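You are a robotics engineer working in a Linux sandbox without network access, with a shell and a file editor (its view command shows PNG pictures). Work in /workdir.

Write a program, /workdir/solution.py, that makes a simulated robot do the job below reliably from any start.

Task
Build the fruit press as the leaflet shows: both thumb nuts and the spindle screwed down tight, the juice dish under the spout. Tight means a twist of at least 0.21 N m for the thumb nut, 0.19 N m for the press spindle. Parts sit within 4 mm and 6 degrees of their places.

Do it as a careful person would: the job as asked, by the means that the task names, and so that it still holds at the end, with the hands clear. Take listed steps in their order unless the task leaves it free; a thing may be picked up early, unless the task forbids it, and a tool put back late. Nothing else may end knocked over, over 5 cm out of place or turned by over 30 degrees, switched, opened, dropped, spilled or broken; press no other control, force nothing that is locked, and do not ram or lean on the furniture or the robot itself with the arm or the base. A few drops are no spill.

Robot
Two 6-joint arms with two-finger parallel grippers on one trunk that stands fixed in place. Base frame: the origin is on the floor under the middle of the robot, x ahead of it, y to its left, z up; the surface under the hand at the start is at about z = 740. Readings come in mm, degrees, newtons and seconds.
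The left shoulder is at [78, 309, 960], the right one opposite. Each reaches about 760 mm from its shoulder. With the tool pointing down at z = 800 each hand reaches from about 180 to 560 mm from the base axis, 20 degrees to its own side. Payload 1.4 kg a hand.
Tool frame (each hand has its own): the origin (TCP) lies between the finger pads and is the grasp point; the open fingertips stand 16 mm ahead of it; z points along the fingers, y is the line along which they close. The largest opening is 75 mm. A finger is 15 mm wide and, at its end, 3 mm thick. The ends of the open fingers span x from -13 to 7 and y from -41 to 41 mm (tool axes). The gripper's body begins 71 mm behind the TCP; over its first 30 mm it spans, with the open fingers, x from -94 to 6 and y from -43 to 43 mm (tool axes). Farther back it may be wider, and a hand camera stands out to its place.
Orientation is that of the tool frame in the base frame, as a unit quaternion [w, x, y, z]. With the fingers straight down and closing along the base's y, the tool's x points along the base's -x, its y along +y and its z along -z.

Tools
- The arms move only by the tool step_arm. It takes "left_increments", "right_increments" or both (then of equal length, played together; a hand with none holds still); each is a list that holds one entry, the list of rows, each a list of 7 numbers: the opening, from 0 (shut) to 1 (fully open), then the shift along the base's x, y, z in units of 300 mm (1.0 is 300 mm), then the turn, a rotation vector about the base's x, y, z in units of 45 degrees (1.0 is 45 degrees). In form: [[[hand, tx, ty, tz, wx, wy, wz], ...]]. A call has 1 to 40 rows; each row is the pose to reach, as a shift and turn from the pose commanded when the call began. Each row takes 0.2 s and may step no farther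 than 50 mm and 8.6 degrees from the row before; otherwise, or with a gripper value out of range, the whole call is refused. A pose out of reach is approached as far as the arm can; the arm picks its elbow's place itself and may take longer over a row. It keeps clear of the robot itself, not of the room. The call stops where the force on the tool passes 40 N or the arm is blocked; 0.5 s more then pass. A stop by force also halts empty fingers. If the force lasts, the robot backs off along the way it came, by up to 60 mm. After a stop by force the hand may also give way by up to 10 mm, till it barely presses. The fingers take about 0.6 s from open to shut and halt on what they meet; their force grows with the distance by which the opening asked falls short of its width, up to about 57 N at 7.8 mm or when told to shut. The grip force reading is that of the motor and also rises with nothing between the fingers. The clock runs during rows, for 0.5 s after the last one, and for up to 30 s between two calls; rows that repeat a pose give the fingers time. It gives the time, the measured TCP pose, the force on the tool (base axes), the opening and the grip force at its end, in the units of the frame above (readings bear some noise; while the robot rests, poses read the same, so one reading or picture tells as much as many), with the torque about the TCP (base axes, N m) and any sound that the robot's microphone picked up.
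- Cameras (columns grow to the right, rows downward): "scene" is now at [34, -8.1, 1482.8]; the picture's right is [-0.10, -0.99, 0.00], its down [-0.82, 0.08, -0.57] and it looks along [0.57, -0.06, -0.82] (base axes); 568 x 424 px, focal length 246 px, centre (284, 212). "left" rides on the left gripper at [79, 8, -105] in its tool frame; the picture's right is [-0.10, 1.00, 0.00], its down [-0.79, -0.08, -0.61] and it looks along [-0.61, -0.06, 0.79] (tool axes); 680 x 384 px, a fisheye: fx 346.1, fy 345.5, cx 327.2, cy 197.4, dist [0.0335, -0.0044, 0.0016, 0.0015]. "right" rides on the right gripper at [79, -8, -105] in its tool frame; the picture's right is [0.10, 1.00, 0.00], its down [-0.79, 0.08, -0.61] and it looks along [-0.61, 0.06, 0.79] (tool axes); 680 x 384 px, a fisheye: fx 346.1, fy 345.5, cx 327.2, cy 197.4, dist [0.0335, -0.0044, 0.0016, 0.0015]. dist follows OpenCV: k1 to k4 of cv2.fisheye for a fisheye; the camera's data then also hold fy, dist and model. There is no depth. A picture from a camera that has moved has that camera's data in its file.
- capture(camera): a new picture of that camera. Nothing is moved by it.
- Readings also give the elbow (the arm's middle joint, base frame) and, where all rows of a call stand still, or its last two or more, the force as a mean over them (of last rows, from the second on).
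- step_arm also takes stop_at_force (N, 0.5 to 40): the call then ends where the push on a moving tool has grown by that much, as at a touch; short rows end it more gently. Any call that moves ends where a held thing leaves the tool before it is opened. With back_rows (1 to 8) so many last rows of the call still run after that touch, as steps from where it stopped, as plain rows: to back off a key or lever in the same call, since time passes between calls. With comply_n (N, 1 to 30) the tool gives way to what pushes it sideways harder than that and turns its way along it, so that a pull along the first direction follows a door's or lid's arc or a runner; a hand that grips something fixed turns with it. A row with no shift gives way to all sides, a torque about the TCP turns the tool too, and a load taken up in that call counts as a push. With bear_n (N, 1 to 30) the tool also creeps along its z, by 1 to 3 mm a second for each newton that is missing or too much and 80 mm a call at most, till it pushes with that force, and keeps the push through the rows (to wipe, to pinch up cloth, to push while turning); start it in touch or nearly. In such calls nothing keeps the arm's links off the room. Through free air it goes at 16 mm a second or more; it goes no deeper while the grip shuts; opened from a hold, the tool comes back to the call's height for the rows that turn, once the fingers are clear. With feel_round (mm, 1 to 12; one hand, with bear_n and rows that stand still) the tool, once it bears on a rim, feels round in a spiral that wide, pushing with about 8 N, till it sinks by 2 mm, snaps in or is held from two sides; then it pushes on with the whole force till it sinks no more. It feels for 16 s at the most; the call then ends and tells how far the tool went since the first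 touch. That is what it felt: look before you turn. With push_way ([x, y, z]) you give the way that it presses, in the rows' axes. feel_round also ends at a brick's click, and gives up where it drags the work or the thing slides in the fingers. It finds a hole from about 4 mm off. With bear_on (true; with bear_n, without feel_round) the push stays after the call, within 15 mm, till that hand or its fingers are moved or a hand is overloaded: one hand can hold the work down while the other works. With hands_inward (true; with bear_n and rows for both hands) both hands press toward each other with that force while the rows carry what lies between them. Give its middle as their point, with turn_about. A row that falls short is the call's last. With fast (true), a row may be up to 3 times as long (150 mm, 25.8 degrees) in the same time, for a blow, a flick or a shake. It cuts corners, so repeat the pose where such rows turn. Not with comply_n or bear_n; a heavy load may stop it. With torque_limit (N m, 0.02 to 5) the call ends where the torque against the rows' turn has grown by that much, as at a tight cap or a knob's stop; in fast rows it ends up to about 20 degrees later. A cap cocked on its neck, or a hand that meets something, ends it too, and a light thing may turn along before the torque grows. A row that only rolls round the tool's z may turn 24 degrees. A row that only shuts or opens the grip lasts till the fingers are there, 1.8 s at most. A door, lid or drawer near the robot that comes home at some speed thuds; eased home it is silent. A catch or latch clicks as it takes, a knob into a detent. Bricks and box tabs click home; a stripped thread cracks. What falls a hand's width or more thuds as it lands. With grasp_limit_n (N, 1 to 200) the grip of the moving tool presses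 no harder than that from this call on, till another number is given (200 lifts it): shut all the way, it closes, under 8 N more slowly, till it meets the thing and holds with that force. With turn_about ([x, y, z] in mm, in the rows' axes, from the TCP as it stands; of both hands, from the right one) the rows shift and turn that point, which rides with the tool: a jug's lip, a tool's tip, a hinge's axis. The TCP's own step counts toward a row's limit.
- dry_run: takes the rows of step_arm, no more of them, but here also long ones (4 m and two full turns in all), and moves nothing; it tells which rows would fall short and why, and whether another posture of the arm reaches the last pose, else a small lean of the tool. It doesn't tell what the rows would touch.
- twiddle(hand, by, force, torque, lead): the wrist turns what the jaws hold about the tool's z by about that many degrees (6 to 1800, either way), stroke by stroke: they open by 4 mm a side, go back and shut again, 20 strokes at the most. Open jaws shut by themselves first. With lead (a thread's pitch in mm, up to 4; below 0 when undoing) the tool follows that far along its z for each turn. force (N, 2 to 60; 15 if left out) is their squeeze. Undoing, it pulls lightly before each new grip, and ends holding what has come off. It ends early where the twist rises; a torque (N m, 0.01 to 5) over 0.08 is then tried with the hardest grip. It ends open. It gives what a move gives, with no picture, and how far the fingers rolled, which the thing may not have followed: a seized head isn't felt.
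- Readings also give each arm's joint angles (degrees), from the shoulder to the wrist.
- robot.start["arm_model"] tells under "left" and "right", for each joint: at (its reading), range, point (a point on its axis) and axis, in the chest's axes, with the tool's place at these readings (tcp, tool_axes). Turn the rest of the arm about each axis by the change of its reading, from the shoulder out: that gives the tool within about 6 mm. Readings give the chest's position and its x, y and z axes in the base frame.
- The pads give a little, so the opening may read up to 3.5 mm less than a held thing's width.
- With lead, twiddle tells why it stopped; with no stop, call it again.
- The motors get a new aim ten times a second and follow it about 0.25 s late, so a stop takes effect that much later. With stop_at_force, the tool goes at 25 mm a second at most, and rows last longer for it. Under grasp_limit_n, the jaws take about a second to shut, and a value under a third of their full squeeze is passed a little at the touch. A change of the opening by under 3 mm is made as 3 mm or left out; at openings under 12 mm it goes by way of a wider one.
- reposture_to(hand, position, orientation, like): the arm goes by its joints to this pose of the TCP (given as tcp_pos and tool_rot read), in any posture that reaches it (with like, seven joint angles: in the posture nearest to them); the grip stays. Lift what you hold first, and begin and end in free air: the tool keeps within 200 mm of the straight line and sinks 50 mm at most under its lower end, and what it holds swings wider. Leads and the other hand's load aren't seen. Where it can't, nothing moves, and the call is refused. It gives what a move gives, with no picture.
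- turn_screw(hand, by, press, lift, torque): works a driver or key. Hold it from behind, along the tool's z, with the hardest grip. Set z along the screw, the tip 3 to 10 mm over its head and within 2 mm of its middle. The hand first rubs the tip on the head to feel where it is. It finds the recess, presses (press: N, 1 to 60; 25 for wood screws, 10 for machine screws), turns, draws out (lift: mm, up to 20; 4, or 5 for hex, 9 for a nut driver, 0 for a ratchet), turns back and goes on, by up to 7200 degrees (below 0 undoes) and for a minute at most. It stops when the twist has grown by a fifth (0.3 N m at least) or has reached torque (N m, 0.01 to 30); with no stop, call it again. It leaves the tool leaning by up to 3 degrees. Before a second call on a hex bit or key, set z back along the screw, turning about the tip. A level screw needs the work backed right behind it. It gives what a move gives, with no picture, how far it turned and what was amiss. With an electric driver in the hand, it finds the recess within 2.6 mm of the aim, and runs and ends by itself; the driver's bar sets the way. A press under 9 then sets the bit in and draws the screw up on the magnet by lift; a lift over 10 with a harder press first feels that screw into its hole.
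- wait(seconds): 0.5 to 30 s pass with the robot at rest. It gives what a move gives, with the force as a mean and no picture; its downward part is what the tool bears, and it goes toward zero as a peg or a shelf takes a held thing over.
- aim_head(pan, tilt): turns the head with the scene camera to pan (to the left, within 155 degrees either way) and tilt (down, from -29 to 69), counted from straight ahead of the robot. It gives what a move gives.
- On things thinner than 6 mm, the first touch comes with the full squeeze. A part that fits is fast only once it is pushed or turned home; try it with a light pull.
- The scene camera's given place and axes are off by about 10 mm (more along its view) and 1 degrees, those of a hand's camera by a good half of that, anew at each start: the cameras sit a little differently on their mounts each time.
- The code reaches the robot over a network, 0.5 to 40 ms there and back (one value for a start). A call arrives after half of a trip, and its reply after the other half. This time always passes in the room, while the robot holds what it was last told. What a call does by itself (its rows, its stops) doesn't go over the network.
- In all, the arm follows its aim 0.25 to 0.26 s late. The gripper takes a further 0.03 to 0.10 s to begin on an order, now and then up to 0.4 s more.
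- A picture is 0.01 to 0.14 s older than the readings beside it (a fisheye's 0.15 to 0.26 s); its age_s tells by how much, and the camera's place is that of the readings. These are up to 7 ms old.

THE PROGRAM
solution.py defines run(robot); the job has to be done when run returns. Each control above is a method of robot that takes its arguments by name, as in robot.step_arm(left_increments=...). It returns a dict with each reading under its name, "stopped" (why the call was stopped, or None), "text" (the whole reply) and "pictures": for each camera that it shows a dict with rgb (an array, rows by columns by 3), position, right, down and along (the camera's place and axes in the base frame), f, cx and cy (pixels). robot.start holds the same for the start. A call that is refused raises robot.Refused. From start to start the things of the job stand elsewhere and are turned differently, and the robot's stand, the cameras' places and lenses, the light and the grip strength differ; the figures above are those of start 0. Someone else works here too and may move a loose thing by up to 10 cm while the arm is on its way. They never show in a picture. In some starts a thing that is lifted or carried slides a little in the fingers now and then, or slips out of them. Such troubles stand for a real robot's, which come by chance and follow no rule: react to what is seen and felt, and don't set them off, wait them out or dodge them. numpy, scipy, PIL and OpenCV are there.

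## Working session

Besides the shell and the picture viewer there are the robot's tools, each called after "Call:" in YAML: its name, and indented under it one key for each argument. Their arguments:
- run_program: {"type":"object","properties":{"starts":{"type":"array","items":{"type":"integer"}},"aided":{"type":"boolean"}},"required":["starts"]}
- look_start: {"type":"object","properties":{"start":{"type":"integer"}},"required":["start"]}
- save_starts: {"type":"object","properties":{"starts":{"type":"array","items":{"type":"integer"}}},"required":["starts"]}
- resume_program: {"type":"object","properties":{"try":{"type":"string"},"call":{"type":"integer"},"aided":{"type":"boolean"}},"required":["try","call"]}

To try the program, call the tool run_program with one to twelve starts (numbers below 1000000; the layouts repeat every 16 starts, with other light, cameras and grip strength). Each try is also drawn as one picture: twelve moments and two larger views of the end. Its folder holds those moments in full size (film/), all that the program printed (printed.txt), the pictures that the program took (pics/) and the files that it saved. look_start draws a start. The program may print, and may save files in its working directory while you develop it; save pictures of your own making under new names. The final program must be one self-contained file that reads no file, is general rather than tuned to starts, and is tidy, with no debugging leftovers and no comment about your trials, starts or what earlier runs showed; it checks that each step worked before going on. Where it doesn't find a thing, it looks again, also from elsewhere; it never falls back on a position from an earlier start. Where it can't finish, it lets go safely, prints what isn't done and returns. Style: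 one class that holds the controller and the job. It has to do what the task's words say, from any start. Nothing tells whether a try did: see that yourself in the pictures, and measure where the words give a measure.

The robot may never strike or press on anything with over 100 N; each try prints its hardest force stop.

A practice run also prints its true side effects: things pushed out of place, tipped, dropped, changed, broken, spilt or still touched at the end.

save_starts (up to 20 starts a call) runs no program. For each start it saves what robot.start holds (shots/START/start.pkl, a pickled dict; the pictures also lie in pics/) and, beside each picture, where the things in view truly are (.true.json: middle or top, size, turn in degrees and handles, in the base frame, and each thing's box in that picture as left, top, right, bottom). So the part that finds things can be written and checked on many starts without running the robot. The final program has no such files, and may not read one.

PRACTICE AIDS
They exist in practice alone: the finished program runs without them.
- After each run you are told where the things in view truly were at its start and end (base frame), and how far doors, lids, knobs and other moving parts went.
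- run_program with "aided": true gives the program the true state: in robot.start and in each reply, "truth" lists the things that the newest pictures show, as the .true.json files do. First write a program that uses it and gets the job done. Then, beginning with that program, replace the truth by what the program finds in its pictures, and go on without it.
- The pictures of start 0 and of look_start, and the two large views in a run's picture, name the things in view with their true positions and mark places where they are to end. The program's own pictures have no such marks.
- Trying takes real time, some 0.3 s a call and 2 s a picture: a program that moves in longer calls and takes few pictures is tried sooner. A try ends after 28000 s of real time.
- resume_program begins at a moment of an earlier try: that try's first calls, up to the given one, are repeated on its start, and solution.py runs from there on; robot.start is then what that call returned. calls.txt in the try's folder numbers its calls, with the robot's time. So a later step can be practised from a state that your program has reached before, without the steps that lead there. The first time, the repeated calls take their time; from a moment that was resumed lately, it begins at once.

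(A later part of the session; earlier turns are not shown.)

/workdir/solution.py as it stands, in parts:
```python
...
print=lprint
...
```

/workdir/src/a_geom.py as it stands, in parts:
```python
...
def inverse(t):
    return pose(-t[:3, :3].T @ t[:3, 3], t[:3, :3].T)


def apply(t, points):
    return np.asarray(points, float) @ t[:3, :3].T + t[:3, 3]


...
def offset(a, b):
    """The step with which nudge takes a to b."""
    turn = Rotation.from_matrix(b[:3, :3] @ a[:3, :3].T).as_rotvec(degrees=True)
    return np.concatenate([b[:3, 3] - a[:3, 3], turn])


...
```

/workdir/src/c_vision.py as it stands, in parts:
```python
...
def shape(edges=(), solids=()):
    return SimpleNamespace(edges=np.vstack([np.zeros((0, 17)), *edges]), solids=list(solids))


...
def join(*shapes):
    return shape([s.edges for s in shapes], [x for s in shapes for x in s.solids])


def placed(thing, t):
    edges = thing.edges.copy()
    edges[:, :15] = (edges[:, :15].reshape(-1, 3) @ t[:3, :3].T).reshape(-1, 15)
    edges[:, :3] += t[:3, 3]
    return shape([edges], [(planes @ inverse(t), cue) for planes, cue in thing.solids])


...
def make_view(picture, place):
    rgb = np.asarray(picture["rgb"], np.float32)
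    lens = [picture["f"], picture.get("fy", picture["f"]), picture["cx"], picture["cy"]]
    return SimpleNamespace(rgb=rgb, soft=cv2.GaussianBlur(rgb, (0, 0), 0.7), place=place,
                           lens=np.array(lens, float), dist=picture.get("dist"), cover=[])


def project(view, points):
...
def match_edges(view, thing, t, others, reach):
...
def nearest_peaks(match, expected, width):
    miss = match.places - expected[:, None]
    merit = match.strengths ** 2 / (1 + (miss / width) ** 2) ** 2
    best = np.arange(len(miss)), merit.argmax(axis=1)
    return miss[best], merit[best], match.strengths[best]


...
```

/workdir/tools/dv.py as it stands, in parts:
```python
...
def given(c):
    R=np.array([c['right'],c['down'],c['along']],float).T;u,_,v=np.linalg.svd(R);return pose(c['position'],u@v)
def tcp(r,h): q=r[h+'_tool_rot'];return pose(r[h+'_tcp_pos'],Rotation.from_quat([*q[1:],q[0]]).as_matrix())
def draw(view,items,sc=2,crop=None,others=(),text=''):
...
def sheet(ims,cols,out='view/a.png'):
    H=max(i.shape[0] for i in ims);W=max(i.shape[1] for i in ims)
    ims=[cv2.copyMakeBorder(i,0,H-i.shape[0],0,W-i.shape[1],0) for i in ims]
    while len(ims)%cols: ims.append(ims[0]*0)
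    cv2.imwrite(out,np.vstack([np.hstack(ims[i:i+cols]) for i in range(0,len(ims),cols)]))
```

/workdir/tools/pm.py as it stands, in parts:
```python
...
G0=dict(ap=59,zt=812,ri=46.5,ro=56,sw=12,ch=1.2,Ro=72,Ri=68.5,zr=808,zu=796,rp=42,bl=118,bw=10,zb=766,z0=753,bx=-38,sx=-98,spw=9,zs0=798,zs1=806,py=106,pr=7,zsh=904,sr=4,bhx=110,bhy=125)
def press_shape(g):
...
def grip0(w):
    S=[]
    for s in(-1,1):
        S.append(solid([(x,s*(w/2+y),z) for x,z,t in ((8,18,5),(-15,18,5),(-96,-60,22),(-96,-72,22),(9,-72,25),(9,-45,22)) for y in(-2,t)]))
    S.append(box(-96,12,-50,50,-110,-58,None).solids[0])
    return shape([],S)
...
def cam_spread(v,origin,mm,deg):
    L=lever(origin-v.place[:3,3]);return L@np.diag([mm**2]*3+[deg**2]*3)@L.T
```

View /workdir/view/a.png

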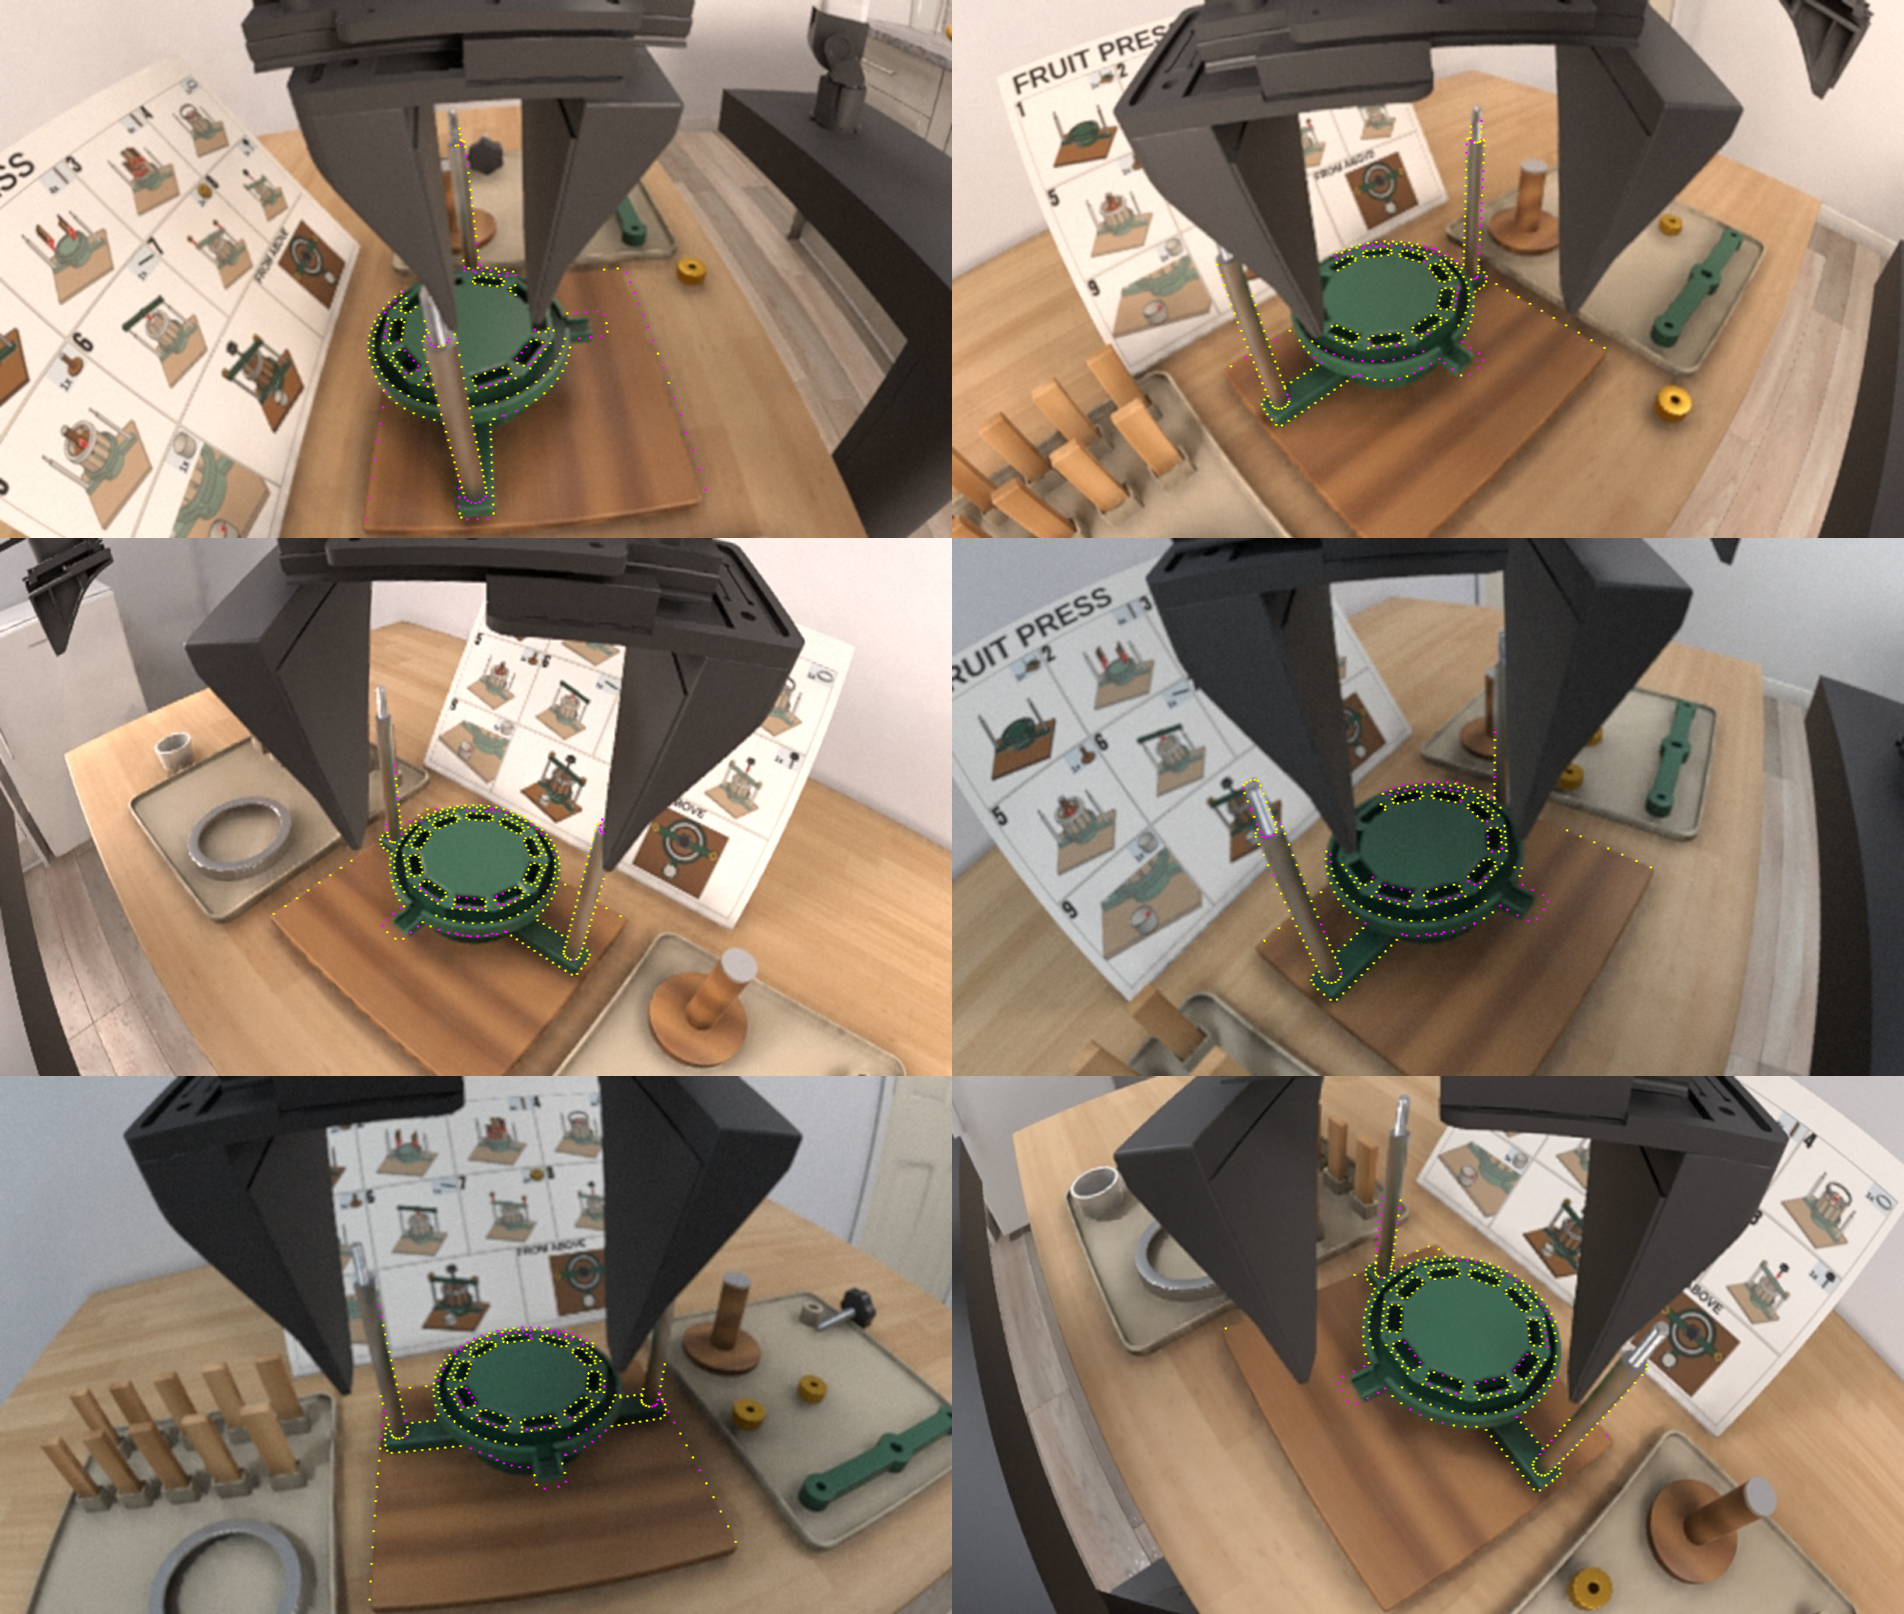

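```bash
cd /workdir; cat > tools/ba.py <<'E'
def bundle(builder,g,free,obs,iters=6,lensfree=None,reach=(6,5,4,3,3,3,3,3),sig=3.0,verbose=True):
    """obs: list of dicts(view,t,spread,others,grp); builder(g[,ob])->shape. refines g[free], ob['t'] and lens per grp"""
    g=dict(g);g_init=dict(g)
    grps=sorted({o['grp'] for o in obs}) if lensfree else []
    nl=len(lensfree) if lensfree else 0
    N=len(free)+nl*len(grps)
    def bump(v,k,e):
        if k=='f': v.lens[:2]*=1+e/346
        elif k=='cx': v.lens[2]+=e
        elif k=='cy': v.lens[3]+=e
        elif k=='k1': v.dist=np.array(v.dist)+[e/300,0,0,0]
    tot=np.zeros(N)
    for it in range(iters):
        cache={}
        def shapes(o):
            key=o.get('key')
            if key not in cache:
                B=(lambda g:builder(g,o)) if key is not None else builder
                S=B(g);D=[]
                for k in free:
                    S2=B({**g,k:g[k]+1e-3})
                    D.append((S2.edges[:,:3]-S.edges[:,:3])/1e-3 if len(S2.edges)==len(S.edges) else (S.edges[:,:3]-B({**g,k:g[k]-1e-3}).edges[:,:3])/1e-3)
                cache[key]=S,np.array(D).reshape(len(free),-1,3)
            return cache[key]
        H=np.eye(N)/sig**2;b=np.zeros(N);b[:len(free)]=[(g_init[k]-g[k])/sig**2 for k in free];b[len(free):]=-tot[len(free):]/sig**2;sh=[];rm=[]
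        for o in obs:
            S,D=shapes(o);vs=o['views'] if 'views' in o else [o['view']]
            f=fit(vs,S,o['t'],o['spread'],o.get('others',()),3,o.get('prior'));o['t']=f.pose;o['fit']=f;sh.append(f.share)
            Js,Ms,Ws=[],[],[]
            for v in vs:
                m=match_edges(v,S,o['t'],o.get('others',()),reach[it]+1)
                if m is None: continue
                miss,merit,st=nearest_peaks(m,np.zeros(len(m.index)),reach[it]/3)
                J=np.zeros((len(miss),N));J[:,:len(free)]=np.einsum('ni,kni->nk',m.rates[:,:3]@o['t'][:3,:3],D[:,m.index])
                for j,k in enumerate(lensfree or []):
                    bump(v,k,.01);u=project(v,apply(o['t'],S.edges[m.index,:3]));bump(v,k,-.01)
                    J[:,len(free)+nl*grps.index(o['grp'])+j]=((u-m.pixels)*m.normals).sum(1)/.01
                Js.append(np.hstack([J,m.rates]));Ms.append(miss);Ws.append(merit);rm.append(miss[(abs(miss)<1.2)&(st>.3)])
            if not Js: continue
            J,miss,w=np.vstack(Js),np.concatenate(Ms),np.concatenate(Ws)
            A=J.T@(J*w[:,None]);c=J.T@(miss*w);Si=np.linalg.inv(o['spread']);A[N:,N:]+=Si
            if o.get('prior') is not None: c[N:]+=Si@offset(o['t'],o['prior'])
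            X=A[:N,N:]@np.linalg.inv(A[N:,N:]);H+=A[:N,:N]-X@A[N:,:N];b+=c[:N]-X@c[N:]
        d=np.linalg.solve(H,b)*1.3;tot+=d
        for k,e in zip(free,d): g[k]=float(g[k]+e)
        for o in obs:
            for j,k in enumerate(lensfree or []): bump(o['view'],k,d[len(free)+nl*grps.index(o['grp'])+j])
        if verbose: print(it,'share %.3f min %.2f rms %.3f'%(np.mean(sh),min(sh),np.concatenate(rm).std()))
    sd=np.sqrt(np.diag(np.linalg.inv(H)))
    print(' '.join('%s=%.2f(%.2f)'%(k,g[k],s) for k,s in zip(free,sd)))
    if nl: print(grps);print(tot[len(free):].reshape(-1,nl).T)
    return g
E
cat > tools/t.py <<'E'
exec(open('/workdir/tools/pm.py').read());exec(open('/workdir/tools/ba.py').read())
F=pickle.load(open('view/fit0.pkl','rb'));Ls={s:pickle.load(open(f'runs/005_start{s}/log.pkl','rb')) for s in (0,3,4,11)}
obs=[]
for s,i,h,W,C,sh in F:
    tag,h,c,r,_=Ls[s][i];v=make_view(c,given(c));v.cover=placed(grip0(r[h+'_opening']),tcp(r,h)).solids
    t=v.place@inverse(C)@W;obs.append(dict(view=v,t=t,spread=cam_spread(v,t[:3,3],20,10),grp=(s,h[0]),s=s,i=i,h=h,W=W,r=r));c['rgb']=None
g={**G0,'sx':-88,'zs0':796,'zs1':803,'spw':8,'zu':794}
g=bundle(press_shape,g,[k for k in G0 if k not in('zt','bhy','bhx')],obs,8,['f','cx','cy','k1'])
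pickle.dump((g,[(o['s'],o['i'],o['h'],o['W'],o['W']@inverse(o['t'])@o['view'].place,o['view'].place,o['r'],o['view'].lens,o['view'].dist) for o in obs]),open('view/fit1.pkl','wb'))
S=press_shape(g);sheet([draw(o['view'],[(S,o['t'])],3,(180,0,500,260)) for o in obs[3::52]],2)
E
time python3 tools/t.py
```

```text
0 share 0.817 min 0.66 rms 0.578
1 share 0.902 min 0.82 rms 0.437
2 share 0.901 min 0.81 rms 0.422
3 share 0.897 min 0.81 rms 0.410
4 share 0.892 min 0.79 rms 0.398
5 share 0.891 min 0.78 rms 0.394
6 share 0.891 min 0.78 rms 0.393
7 share 0.891 min 0.78 rms 0.392
ap=59.93(0.04) ri=45.83(0.03) ro=55.27(0.04) sw=11.62(0.02) ch=0.78(0.04) Ro=72.26(0.05) Ri=68.67(0.04) zr=806.43(0.05) zu=793.43(0.10) rp=39.53(0.25) bl=118.34(0.07) bw=10.82(0.04) zb=766.52(0.10) z0=753.62(0.08) bx=-36.23(0.08) sx=-88.36(0.08) spw=8.72(0.07) zs0=792.39(0.16) zs1=802.33(0.23) py=106.21(0.06) pr=6.86(0.02) zsh=904.78(0.09) sr=3.55(0.03)
[(0, 'l'), (0, 'r'), (3, 'l'), (3, 'r'), (4, 'l'), (4, 'r'), (11, 'l'), (11, 'r')]
[[-0.83  0.81 -0.54  1.43  0.89  0.54  0.36  1.28]
 [ 0.17  1.16  1.25  0.13  0.99 -0.83  1.79  2.79]
 [-2.02 -2.05 -0.52 -0.66 -1.26 -2.22 -1.83 -0.53]
 [-1.62  0.3   0.18  0.72  0.51  1.31  1.18 -0.12]]
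real	0m19.932s
user	0m33.623s
sys	0m1.218s
```

View /workdir/view/a.png

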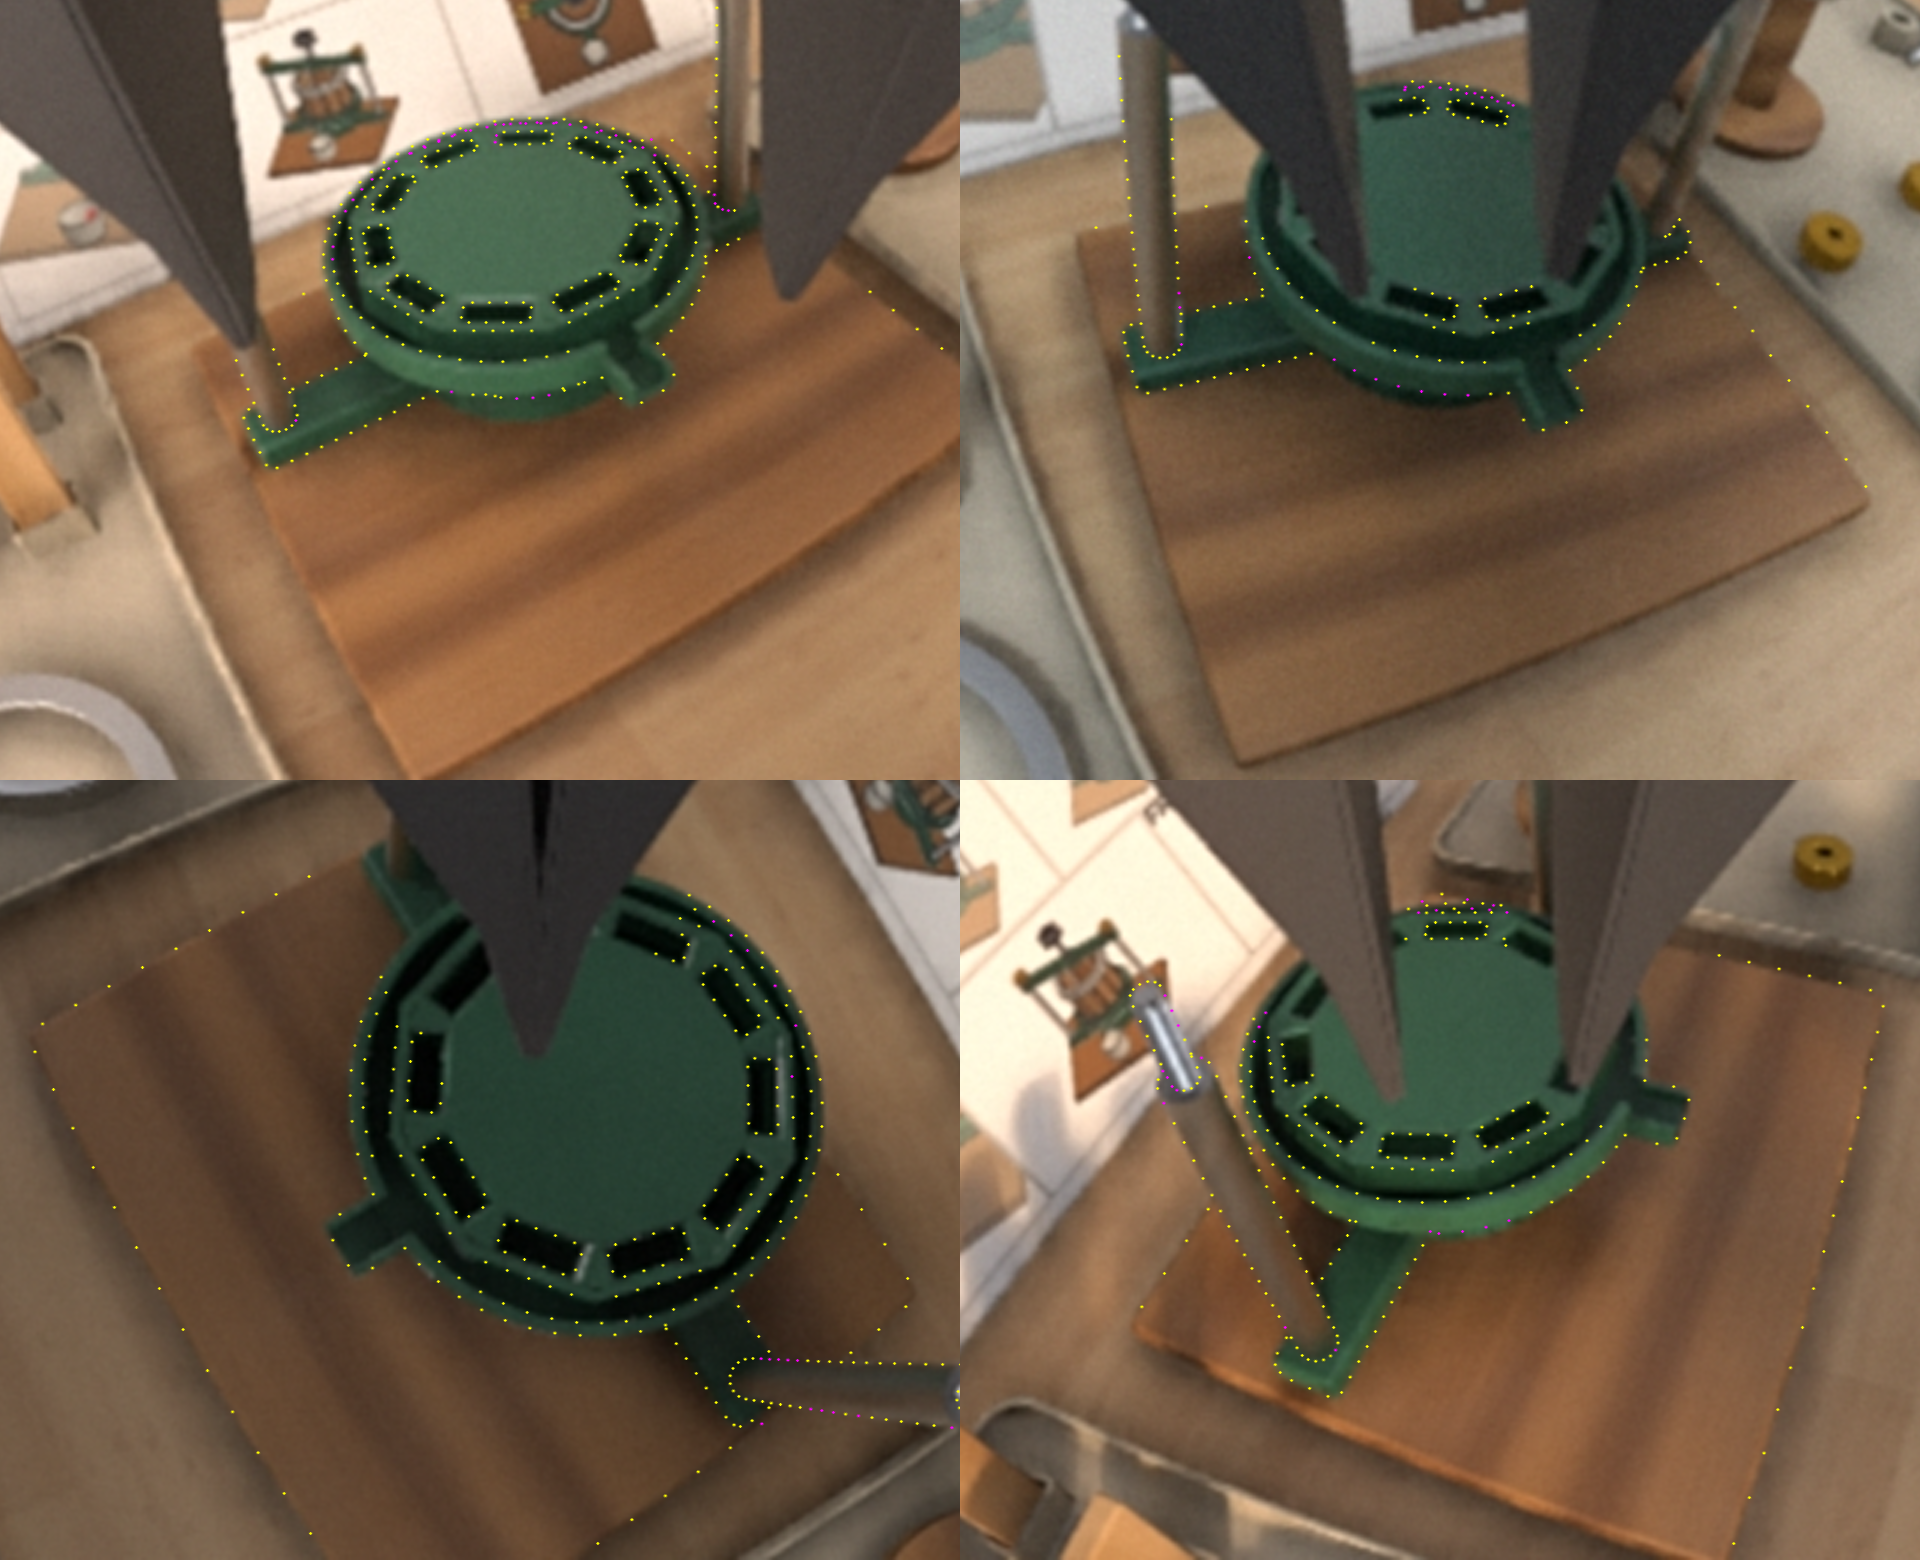

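```bash
cd /workdir && ls -R src tools | head -50 && cat src/a_geom.py && cat src/c_vision.py
```

```text
src:
a_geom.py
c_vision.py

tools:
ba.py
base0.py
cam.py
crop.py
dv.py
kin0.py
lay.py
mont.py
pm.py
t.py
import itertools
from types import SimpleNamespace

import cv2
import numpy as np
from scipy.spatial import ConvexHull
from scipy.spatial.transform import Rotation

# ---------------------------------------------------------------------------
# Poses: 4 x 4 matrices, lengths in mm, angles in degrees
# ---------------------------------------------------------------------------
UP = np.array([0.0, 0.0, 1.0])


def unit(v):
    v = np.asarray(v, float)
    return v / (np.linalg.norm(v, axis=-1, keepdims=True) + 1e-12)


def pose(point=(0, 0, 0), axes=None):
    result = np.eye(4)
    result[:3, 3] = point
    if axes is not None:
        result[:3, :3] = axes
    return result


def shift(x=0.0, y=0.0, z=0.0):
    return pose((x, y, z))


def spin(axis, degrees):
    """A turn about the x (0), y (1) or z (2) axis."""
    c, s = np.cos(np.radians(degrees)), np.sin(np.radians(degrees))
    i, j = (axis + 1) % 3, (axis + 2) % 3
    result = np.eye(4)
    result[i, i], result[i, j], result[j, i], result[j, j] = c, -s, s, c
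    return result


def inverse(t):
    return pose(-t[:3, :3].T @ t[:3, 3], t[:3, :3].T)


def apply(t, points):
    return np.asarray(points, float) @ t[:3, :3].T + t[:3, 3]


def nudge(t, step):
    """Shift t by step[:3] and turn it about its own origin by step[3:] (base axes)."""
    turn = cv2.Rodrigues(np.radians(np.asarray(step[3:], float)))[0]
    return pose(t[:3, 3] + step[:3], turn @ t[:3, :3])


def offset(a, b):
    """The step with which nudge takes a to b."""
    turn = Rotation.from_matrix(b[:3, :3] @ a[:3, :3].T).as_rotvec(degrees=True)
    return np.concatenate([b[:3, 3] - a[:3, 3], turn])


def lever(arm):
    """Turns a step about one point into the same motion about a point arm away."""
    result = np.eye(6)
    result[:3, 3:] = np.radians(np.cross(np.eye(3), arm)).T
    return result


def wrap(degrees):
    return (degrees + 180.0) % 360.0 - 180.0


def bearing(v):
    return float(np.degrees(np.arctan2(v[1], v[0])))


def flat(degrees):
    return np.array([np.cos(np.radians(degrees)), np.sin(np.radians(degrees)), 0.0])


def lean(t):
    """The angle between a pose's z axis and the vertical."""
    return float(np.degrees(np.arccos(np.clip(t[2, 2], -1, 1))))


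def tool(point, heading, tilt):
    """Fingers closing level, leaning by tilt from straight down towards heading."""
    return pose(point) @ spin(2, heading) @ spin(1, 180 - tilt)


# ---------------------------------------------------------------------------
# Shapes: edge samples for matching, convex solids for hiding and for clearance
# ---------------------------------------------------------------------------
ANY, GREEN, BRIGHT, ORANGE, YELLOW, DARK, GREY, WOOD = range(8)
CUES = np.array([[0, 0, 0], [-1.6, 1.6, 0], [.33, .34, .33], [1.2, 0, -1.2], [.3, .7, -1.1],
                 [-.33, -.34, -.33], [-1.5, 0, 1.9], [1.6, -1.9, 0]], np.float32)


def samples(points, tangents, inward, face_a, face_b, cue, crease):
    """Rows of point, tangent, side where the cue is high, two face normals, cue, crease."""
    count = len(points)
    parts = [np.broadcast_to(p, (count, 3)) for p in (points, tangents, inward, face_a, face_b)]
    return np.hstack(parts + [np.full((count, 1), cue), np.full((count, 1), crease)])


def line(a, b, inward, face_a, face_b, cue, crease=1, gap=5.0):
    a, b = np.asarray(a, float), np.asarray(b, float)
    count = max(1, int(round(np.linalg.norm(b - a) / gap)))
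    along = (np.arange(count)[:, None] + 0.5) / count
    return samples(a + along * (b - a), unit(b - a), inward, face_a, face_b, cue, crease)


def circle(centre, radius, cue, count=24, face=UP):
    """A level circle on a face, with the cue high inside it."""
    out = np.array([flat(360 * (k + 0.5) / count) for k in range(count)])
    return shape([samples(centre + radius * out, np.cross(UP, out), -out, face, face, cue, 1)])


def shape(edges=(), solids=()):
    return SimpleNamespace(edges=np.vstack([np.zeros((0, 17)), *edges]), solids=list(solids))


def solid(corners, cue=ANY):
    planes = np.unique(ConvexHull(corners).equations.round(6), axis=0)
    return planes, cue


def join(*shapes):
    return shape([s.edges for s in shapes], [x for s in shapes for x in s.solids])


def placed(thing, t):
    edges = thing.edges.copy()
    edges[:, :15] = (edges[:, :15].reshape(-1, 3) @ t[:3, :3].T).reshape(-1, 15)
    edges[:, :3] += t[:3, 3]
    return shape([edges], [(planes @ inverse(t), cue) for planes, cue in thing.solids])


def prism(outline, low, high, cue, top_cue=None, gap=5.0, taper=1.0):
    """An upright convex prism; with top_cue the near edges of its top count as well."""
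    outline = np.asarray(outline, float)
    foot = np.column_stack([outline * taper, np.full(len(outline), float(low))])
    head = np.column_stack([outline, np.full(len(outline), float(high))])
    walls = unit(np.cross(np.roll(head, -1, 0) - head, head - foot))
    edges = []
    for k, wall in enumerate(walls):
        if cue is not None:
            edges += [line(head[k], head[k + 1 - len(head)], -wall - UP, wall, UP, cue, 0, gap),
                      line(foot[k], foot[k + 1 - len(foot)], UP - wall, wall, -UP, cue, 0, gap),
                      line(foot[k], head[k], -wall - walls[k - 1], wall, walls[k - 1], cue, 0, gap)]
        if top_cue is not None:
            edges.append(line(head[k], head[k + 1 - len(head)], -wall, wall, UP, top_cue, 1, gap))
    return shape(edges, [solid(np.vstack([foot, head]), ANY if cue is None else cue)])


def box(x0, x1, y0, y1, low, high, cue, **options):
    return prism([(x0, y0), (x1, y0), (x1, y1), (x0, y1)], low, high, cue, **options)


def polygon(radius, sides):
    return radius * np.array([flat(360 * (k + 0.5) / sides)[:2] for k in range(sides)])


def cylinder(radius, low, high, cue, at=(0, 0), sides=24, **options):
    outline = polygon(radius * 2 / (1 + np.cos(np.pi / sides)), sides)
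    return placed(prism(outline, low, high, cue, **options), shift(*at))


def crossings(solids, eye, points, grow):
    """Where the rays from eye (0) to points (1) enter and leave each solid."""
    planes = np.vstack([p for p, _ in solids]).astype(np.float32)
    starts = np.cumsum([0] + [len(p) for p, _ in solids[:-1]])
    slope = (points - eye).astype(np.float32) @ planes[:, :3].T
    slope[np.abs(slope) < 1e-6] = 1e-6
    at = (grow - planes[:, :3] @ eye - planes[:, 3]).astype(np.float32) / slope
    enter = np.maximum.reduceat(np.where(slope < 0, at, -np.inf), starts, axis=1)
    leave = np.minimum.reduceat(np.where(slope > 0, at, np.inf), starts, axis=1)
    return enter, leave


def hidden(solids, eye, points, grow):
    if not solids or not len(points):
        return np.zeros(len(points), bool)
    enter, leave = crossings(solids, eye, points, grow)
    return ((enter < leave) & (enter < 1) & (leave > 0)).any(axis=1)


# ---------------------------------------------------------------------------
# Pictures: projection and the fitting of shapes to edges
# ---------------------------------------------------------------------------
def make_view(picture, place):
    rgb = np.asarray(picture["rgb"], np.float32)
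    lens = [picture["f"], picture.get("fy", picture["f"]), picture["cx"], picture["cy"]]
    return SimpleNamespace(rgb=rgb, soft=cv2.GaussianBlur(rgb, (0, 0), 0.7), place=place,
                           lens=np.array(lens, float), dist=picture.get("dist"), cover=[])


def project(view, points):
    local = (points - view.place[:3, 3]) @ view.place[:3, :3]
    if view.dist is None:
        scale = 1 / np.maximum(local[..., 2], 1e-3)
    else:
        radius = np.hypot(local[..., 0], local[..., 1]) + 1e-9
        angle = np.arctan2(radius, local[..., 2])
        scale = angle * np.polyval([*view.dist[::-1], 1], np.minimum(angle, 1.4) ** 2) / radius
    return local[..., :2] * scale[..., None] * view.lens[:2] + view.lens[2:]


def rays(view, pixels):
    plane = (np.asarray(pixels, float) - view.lens[2:]) / view.lens[:2]
    radius = np.linalg.norm(plane, axis=-1, keepdims=True) + 1e-9
    angle = np.arctan(radius)
    if view.dist is not None:
        for _ in range(5):
            angle = radius / np.polyval([*view.dist[::-1], 1], angle ** 2)
    local = np.concatenate([plane / radius * np.sin(angle), np.cos(angle)], axis=-1)
    return local @ view.place[:3, :3].T


def on_level(view, pixels, height):
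    """The points at that height which the pixels show."""
    way, eye = rays(view, pixels), view.place[:3, 3]
    return eye + way * (height - eye[2]) / np.minimum(way[..., 2:], -0.02)


def in_picture(view, pixels, margin=4):
    size = np.array(view.rgb.shape[1::-1])
    return ((pixels > margin) & (pixels < size - 1 - margin)).all(axis=-1)


def pick(image, pixels):
    grid = np.asarray(pixels, np.float32).reshape(len(pixels), -1, 2)
    values = cv2.remap(image, grid, None, cv2.INTER_LINEAR, borderMode=cv2.BORDER_REPLICATE)
    return values.reshape(*pixels.shape[:-1], *image.shape[2:])


def visible_edges(view, thing, t, others=()):
    """Indices of the edge samples of a thing at pose t that the view shows."""
    eye = apply(inverse(t), view.place[:3, 3])
    edges = thing.edges
    towards = unit(eye - edges[:, :3])
    front_a = (towards * edges[:, 9:12]).sum(1) > 0
    front_b = (towards * edges[:, 12:15]).sum(1) > 0
    index = np.flatnonzero(np.where(edges[:, 16] > 0, front_a & front_b, front_a ^ front_b))
    index = index[np.abs((towards[index] * edges[index, 3:6]).sum(1)) < 0.97]
    index = index[in_picture(view, project(view, apply(t, edges[index, :3])))]
    if thing.solids and len(index):
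        near = edges[index, :3] + towards[index] * 2.5 - unit(edges[index, 6:9]) * 0.4
        enter, leave = crossings(thing.solids, eye, near, -0.5)
        hit, cues = enter < leave, np.array([cue for _, cue in thing.solids])
        alike = (cues == edges[index, 15:16]) & (cues != ANY) & (edges[index, 16:] == 0)
        index = index[~(hit & ((enter < 1) | alike)).any(axis=1)]
    points = apply(t, edges[index, :3] + towards[index] * 3)
    return index[~hidden(list(others) + view.cover, view.place[:3, 3], points, 1.0)]


def edge_frames(view, edges, t):
    """Pixels of edge samples, and their normals pointing to where the cue is high."""
    here = project(view, apply(t, edges[:, :3]))
    along = unit(project(view, apply(t, edges[:, :3] + 0.2 * edges[:, 3:6])) - here)
    across = along[:, ::-1] * [1, -1]
    inward = project(view, apply(t, edges[:, :3] + 0.2 * edges[:, 6:9])) - here
    return here, across * np.where((across * inward).sum(1) < 0, -1, 1)[:, None]


def contrast(slope, level, cues):
    """How strongly colour slopes answer their cues; 0.5 is a clear edge."""
    cues = cues.astype(int)
    value = np.einsum("nkc,nc->nk", slope, CUES[cues])
    value = np.where((cues == ANY)[:, None], np.sqrt((slope ** 2).mean(axis=2)) * 0.8, value)
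    value = np.maximum(value, 0) / (level + 25.0)
    return value / (value + 0.03)


def edge_peaks(view, pixels, normals, cues, reach):
    """Offsets and strengths of the edges that cross each normal."""
    steps = np.arange(-reach - 2, reach + 3, dtype=np.float32)
    grid = pixels[:, None] + steps[:, None] * normals[:, None]
    beside = normals[:, None, ::-1] * [1.3, -1.3]
    profile = sum(pick(view.soft, grid + k * beside) for k in (-1, 0, 1)) / 3
    level = profile.mean(axis=(1, 2))[:, None]
    strength = contrast((profile[:, 2:] - profile[:, :-2]) / 2, level, cues)
    raw = strength / (1 - strength)
    left, middle, right = raw[:, :-2], raw[:, 1:-1], raw[:, 2:]
    peak = (middle > left) & (middle >= right) & (strength[:, 1:-1] > 0.2)
    fine = 0.5 * (left - right) / np.minimum(left + right - 2 * middle, -1e-9)
    return steps[2:-2] + np.where(peak, fine, 0), np.where(peak, strength[:, 1:-1], 0)


def pixel_rates(view, points, origin):
    """Pixel motion of points for each of the six entries of a step about origin."""
    here = project(view, points)
    rates = np.stack([(project(view, points + 0.05 * e) - here) / 0.05 for e in np.eye(3)], axis=2)
    turning = np.radians(np.cross(np.eye(3)[None], (points - origin)[:, None]))
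    return np.concatenate([rates, np.einsum("nij,nkj->nik", rates, turning)], axis=2)


def match_edges(view, thing, t, others, reach):
    index = visible_edges(view, thing, t, others)
    if len(index) < 3:
        return None
    edges = thing.edges[index]
    pixels, normals = edge_frames(view, edges, t)
    places, strengths = edge_peaks(view, pixels, normals, edges[:, 15], reach)
    rates = np.einsum("ni,nij->nj", normals, pixel_rates(view, apply(t, edges[:, :3]), t[:3, 3]))
    return SimpleNamespace(view=view, index=index, pixels=pixels, normals=normals, places=places,
                           strengths=strengths, rates=rates)


def nearest_peaks(match, expected, width):
    miss = match.places - expected[:, None]
    merit = match.strengths ** 2 / (1 + (miss / width) ** 2) ** 2
    best = np.arange(len(miss)), merit.argmax(axis=1)
    return miss[best], merit[best], match.strengths[best]


def fit(views, thing, start, spread, others=(), reach=6, prior=None):
    """Move a thing's pose until its edges lie on those in the views.

    spread is the covariance of the pose around prior (start, if left out). The result has
    the pose, its covariance, and the share and the count of edge samples that were found.
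    """
    prior = start if prior is None else prior
    stiffness = np.linalg.inv(spread)
    t, result = start, SimpleNamespace(pose=start, spread=spread, share=0.0, count=0, matches=[])
    for widths in ((reach * .7, reach * .5, reach * .35, reach * .25), (2, 1.5, 1.2, 1), (1, .9, .9)):
        matches = [match_edges(v, thing, t, others, int(np.ceil(widths[0] / .7)) + 1) for v in views]
        matches = [m for m in matches if m]
        if not matches:
            break
        step, pull = np.zeros(6), offset(t, prior)
        for width in widths:
            normal, push, found = stiffness.copy(), stiffness @ (pull - step), []
            for m in matches:
                miss, merit, strength = nearest_peaks(m, m.rates @ step, max(width, 0.9))
                weight = merit * 3 / (1 + len(miss) / 60)
                normal += m.rates.T @ (m.rates * weight[:, None])
                push += m.rates.T @ (miss * weight)
                found.append((np.abs(miss) < 1.2) & (strength > 0.3))
            step += np.linalg.solve(normal, push)
        t, found = nudge(t, step), np.concatenate(found)
        result = SimpleNamespace(pose=t, spread=np.linalg.inv(normal), share=found.mean(),
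                                 count=int(found.sum()), matches=matches)
    return result


def gradients(view):
    if not hasattr(view, "slopes"):
        smooth = cv2.GaussianBlur(view.rgb, (0, 0), 1.3)
        view.slopes = [cv2.Sobel(smooth, -1, 1 - k, k) / 5 for k in (0, 1)]
        view.level = cv2.blur(view.rgb.mean(axis=2), (11, 11))
    return view.slopes


def search(view, thing, start, steps, others=(), most=220):
    """How well the thing's edges are found after each of the small steps from start."""
    index = visible_edges(view, thing, start, others)
    if len(index) < 6:
        return np.zeros(len(steps))
    edges = thing.edges[index[np.linspace(0, len(index) - 1, min(most, len(index))).astype(int)]]
    _, normals = edge_frames(view, edges, start)
    arms = edges[:, :3] @ start[:3, :3].T
    turns = Rotation.from_rotvec(steps[:, 3:], degrees=True).as_matrix()
    grid = project(view, np.einsum("kij,nj->nki", turns, arms) + start[:3, 3] + steps[:, :3])
    slope = sum(pick(g, grid) * normals[:, k, None, None] for k, g in enumerate(gradients(view)))
    merit = contrast(slope, pick(view.level, grid), edges[:, 15])
    return np.where(in_picture(view, grid, 1), merit, 0.2).mean(axis=0)


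def locate(views, thing, start, spread, others=(), tries=3):
    """As fit, but first search the whole range that spread allows."""
    match = next(filter(None, (match_edges(v, thing, start, others, 1) for v in views)), None)
    if match is None:
        return fit(views, thing, start, spread, others)
    root = np.linalg.cholesky(spread)
    _, sizes, ways = np.linalg.svd(match.rates @ root / np.sqrt(len(match.rates)), full_matrices=False)
    gap = 1.7
    while np.prod(2 * np.floor(2.6 * sizes / gap) + 1) > 9000:
        gap *= 1.1
    ticks = [np.arange(-n, n + 1) * gap / max(s, 1e-6) for s, n in zip(sizes, np.floor(2.6 * sizes / gap))]
    draws = np.array(list(itertools.product(*ticks)))
    draws = draws[np.linalg.norm(draws, axis=1) < 3.0]
    steps = draws @ ways @ root.T
    merit = sum(search(v, thing, start, steps, others) for v in views) / len(views)
    merit -= 0.003 * (draws ** 2).sum(axis=1)
    results = []
    while len(results) < tries and merit.max() > -1:
        best = merit.argmax()
        results.append(fit(views, thing, nudge(start, steps[best]), spread, others, 3 + gap, start))
        merit[np.linalg.norm((draws - draws[best]) * sizes, axis=1) < 2.2 * gap] = -2
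    return max(results, key=lambda r: r.share)
```

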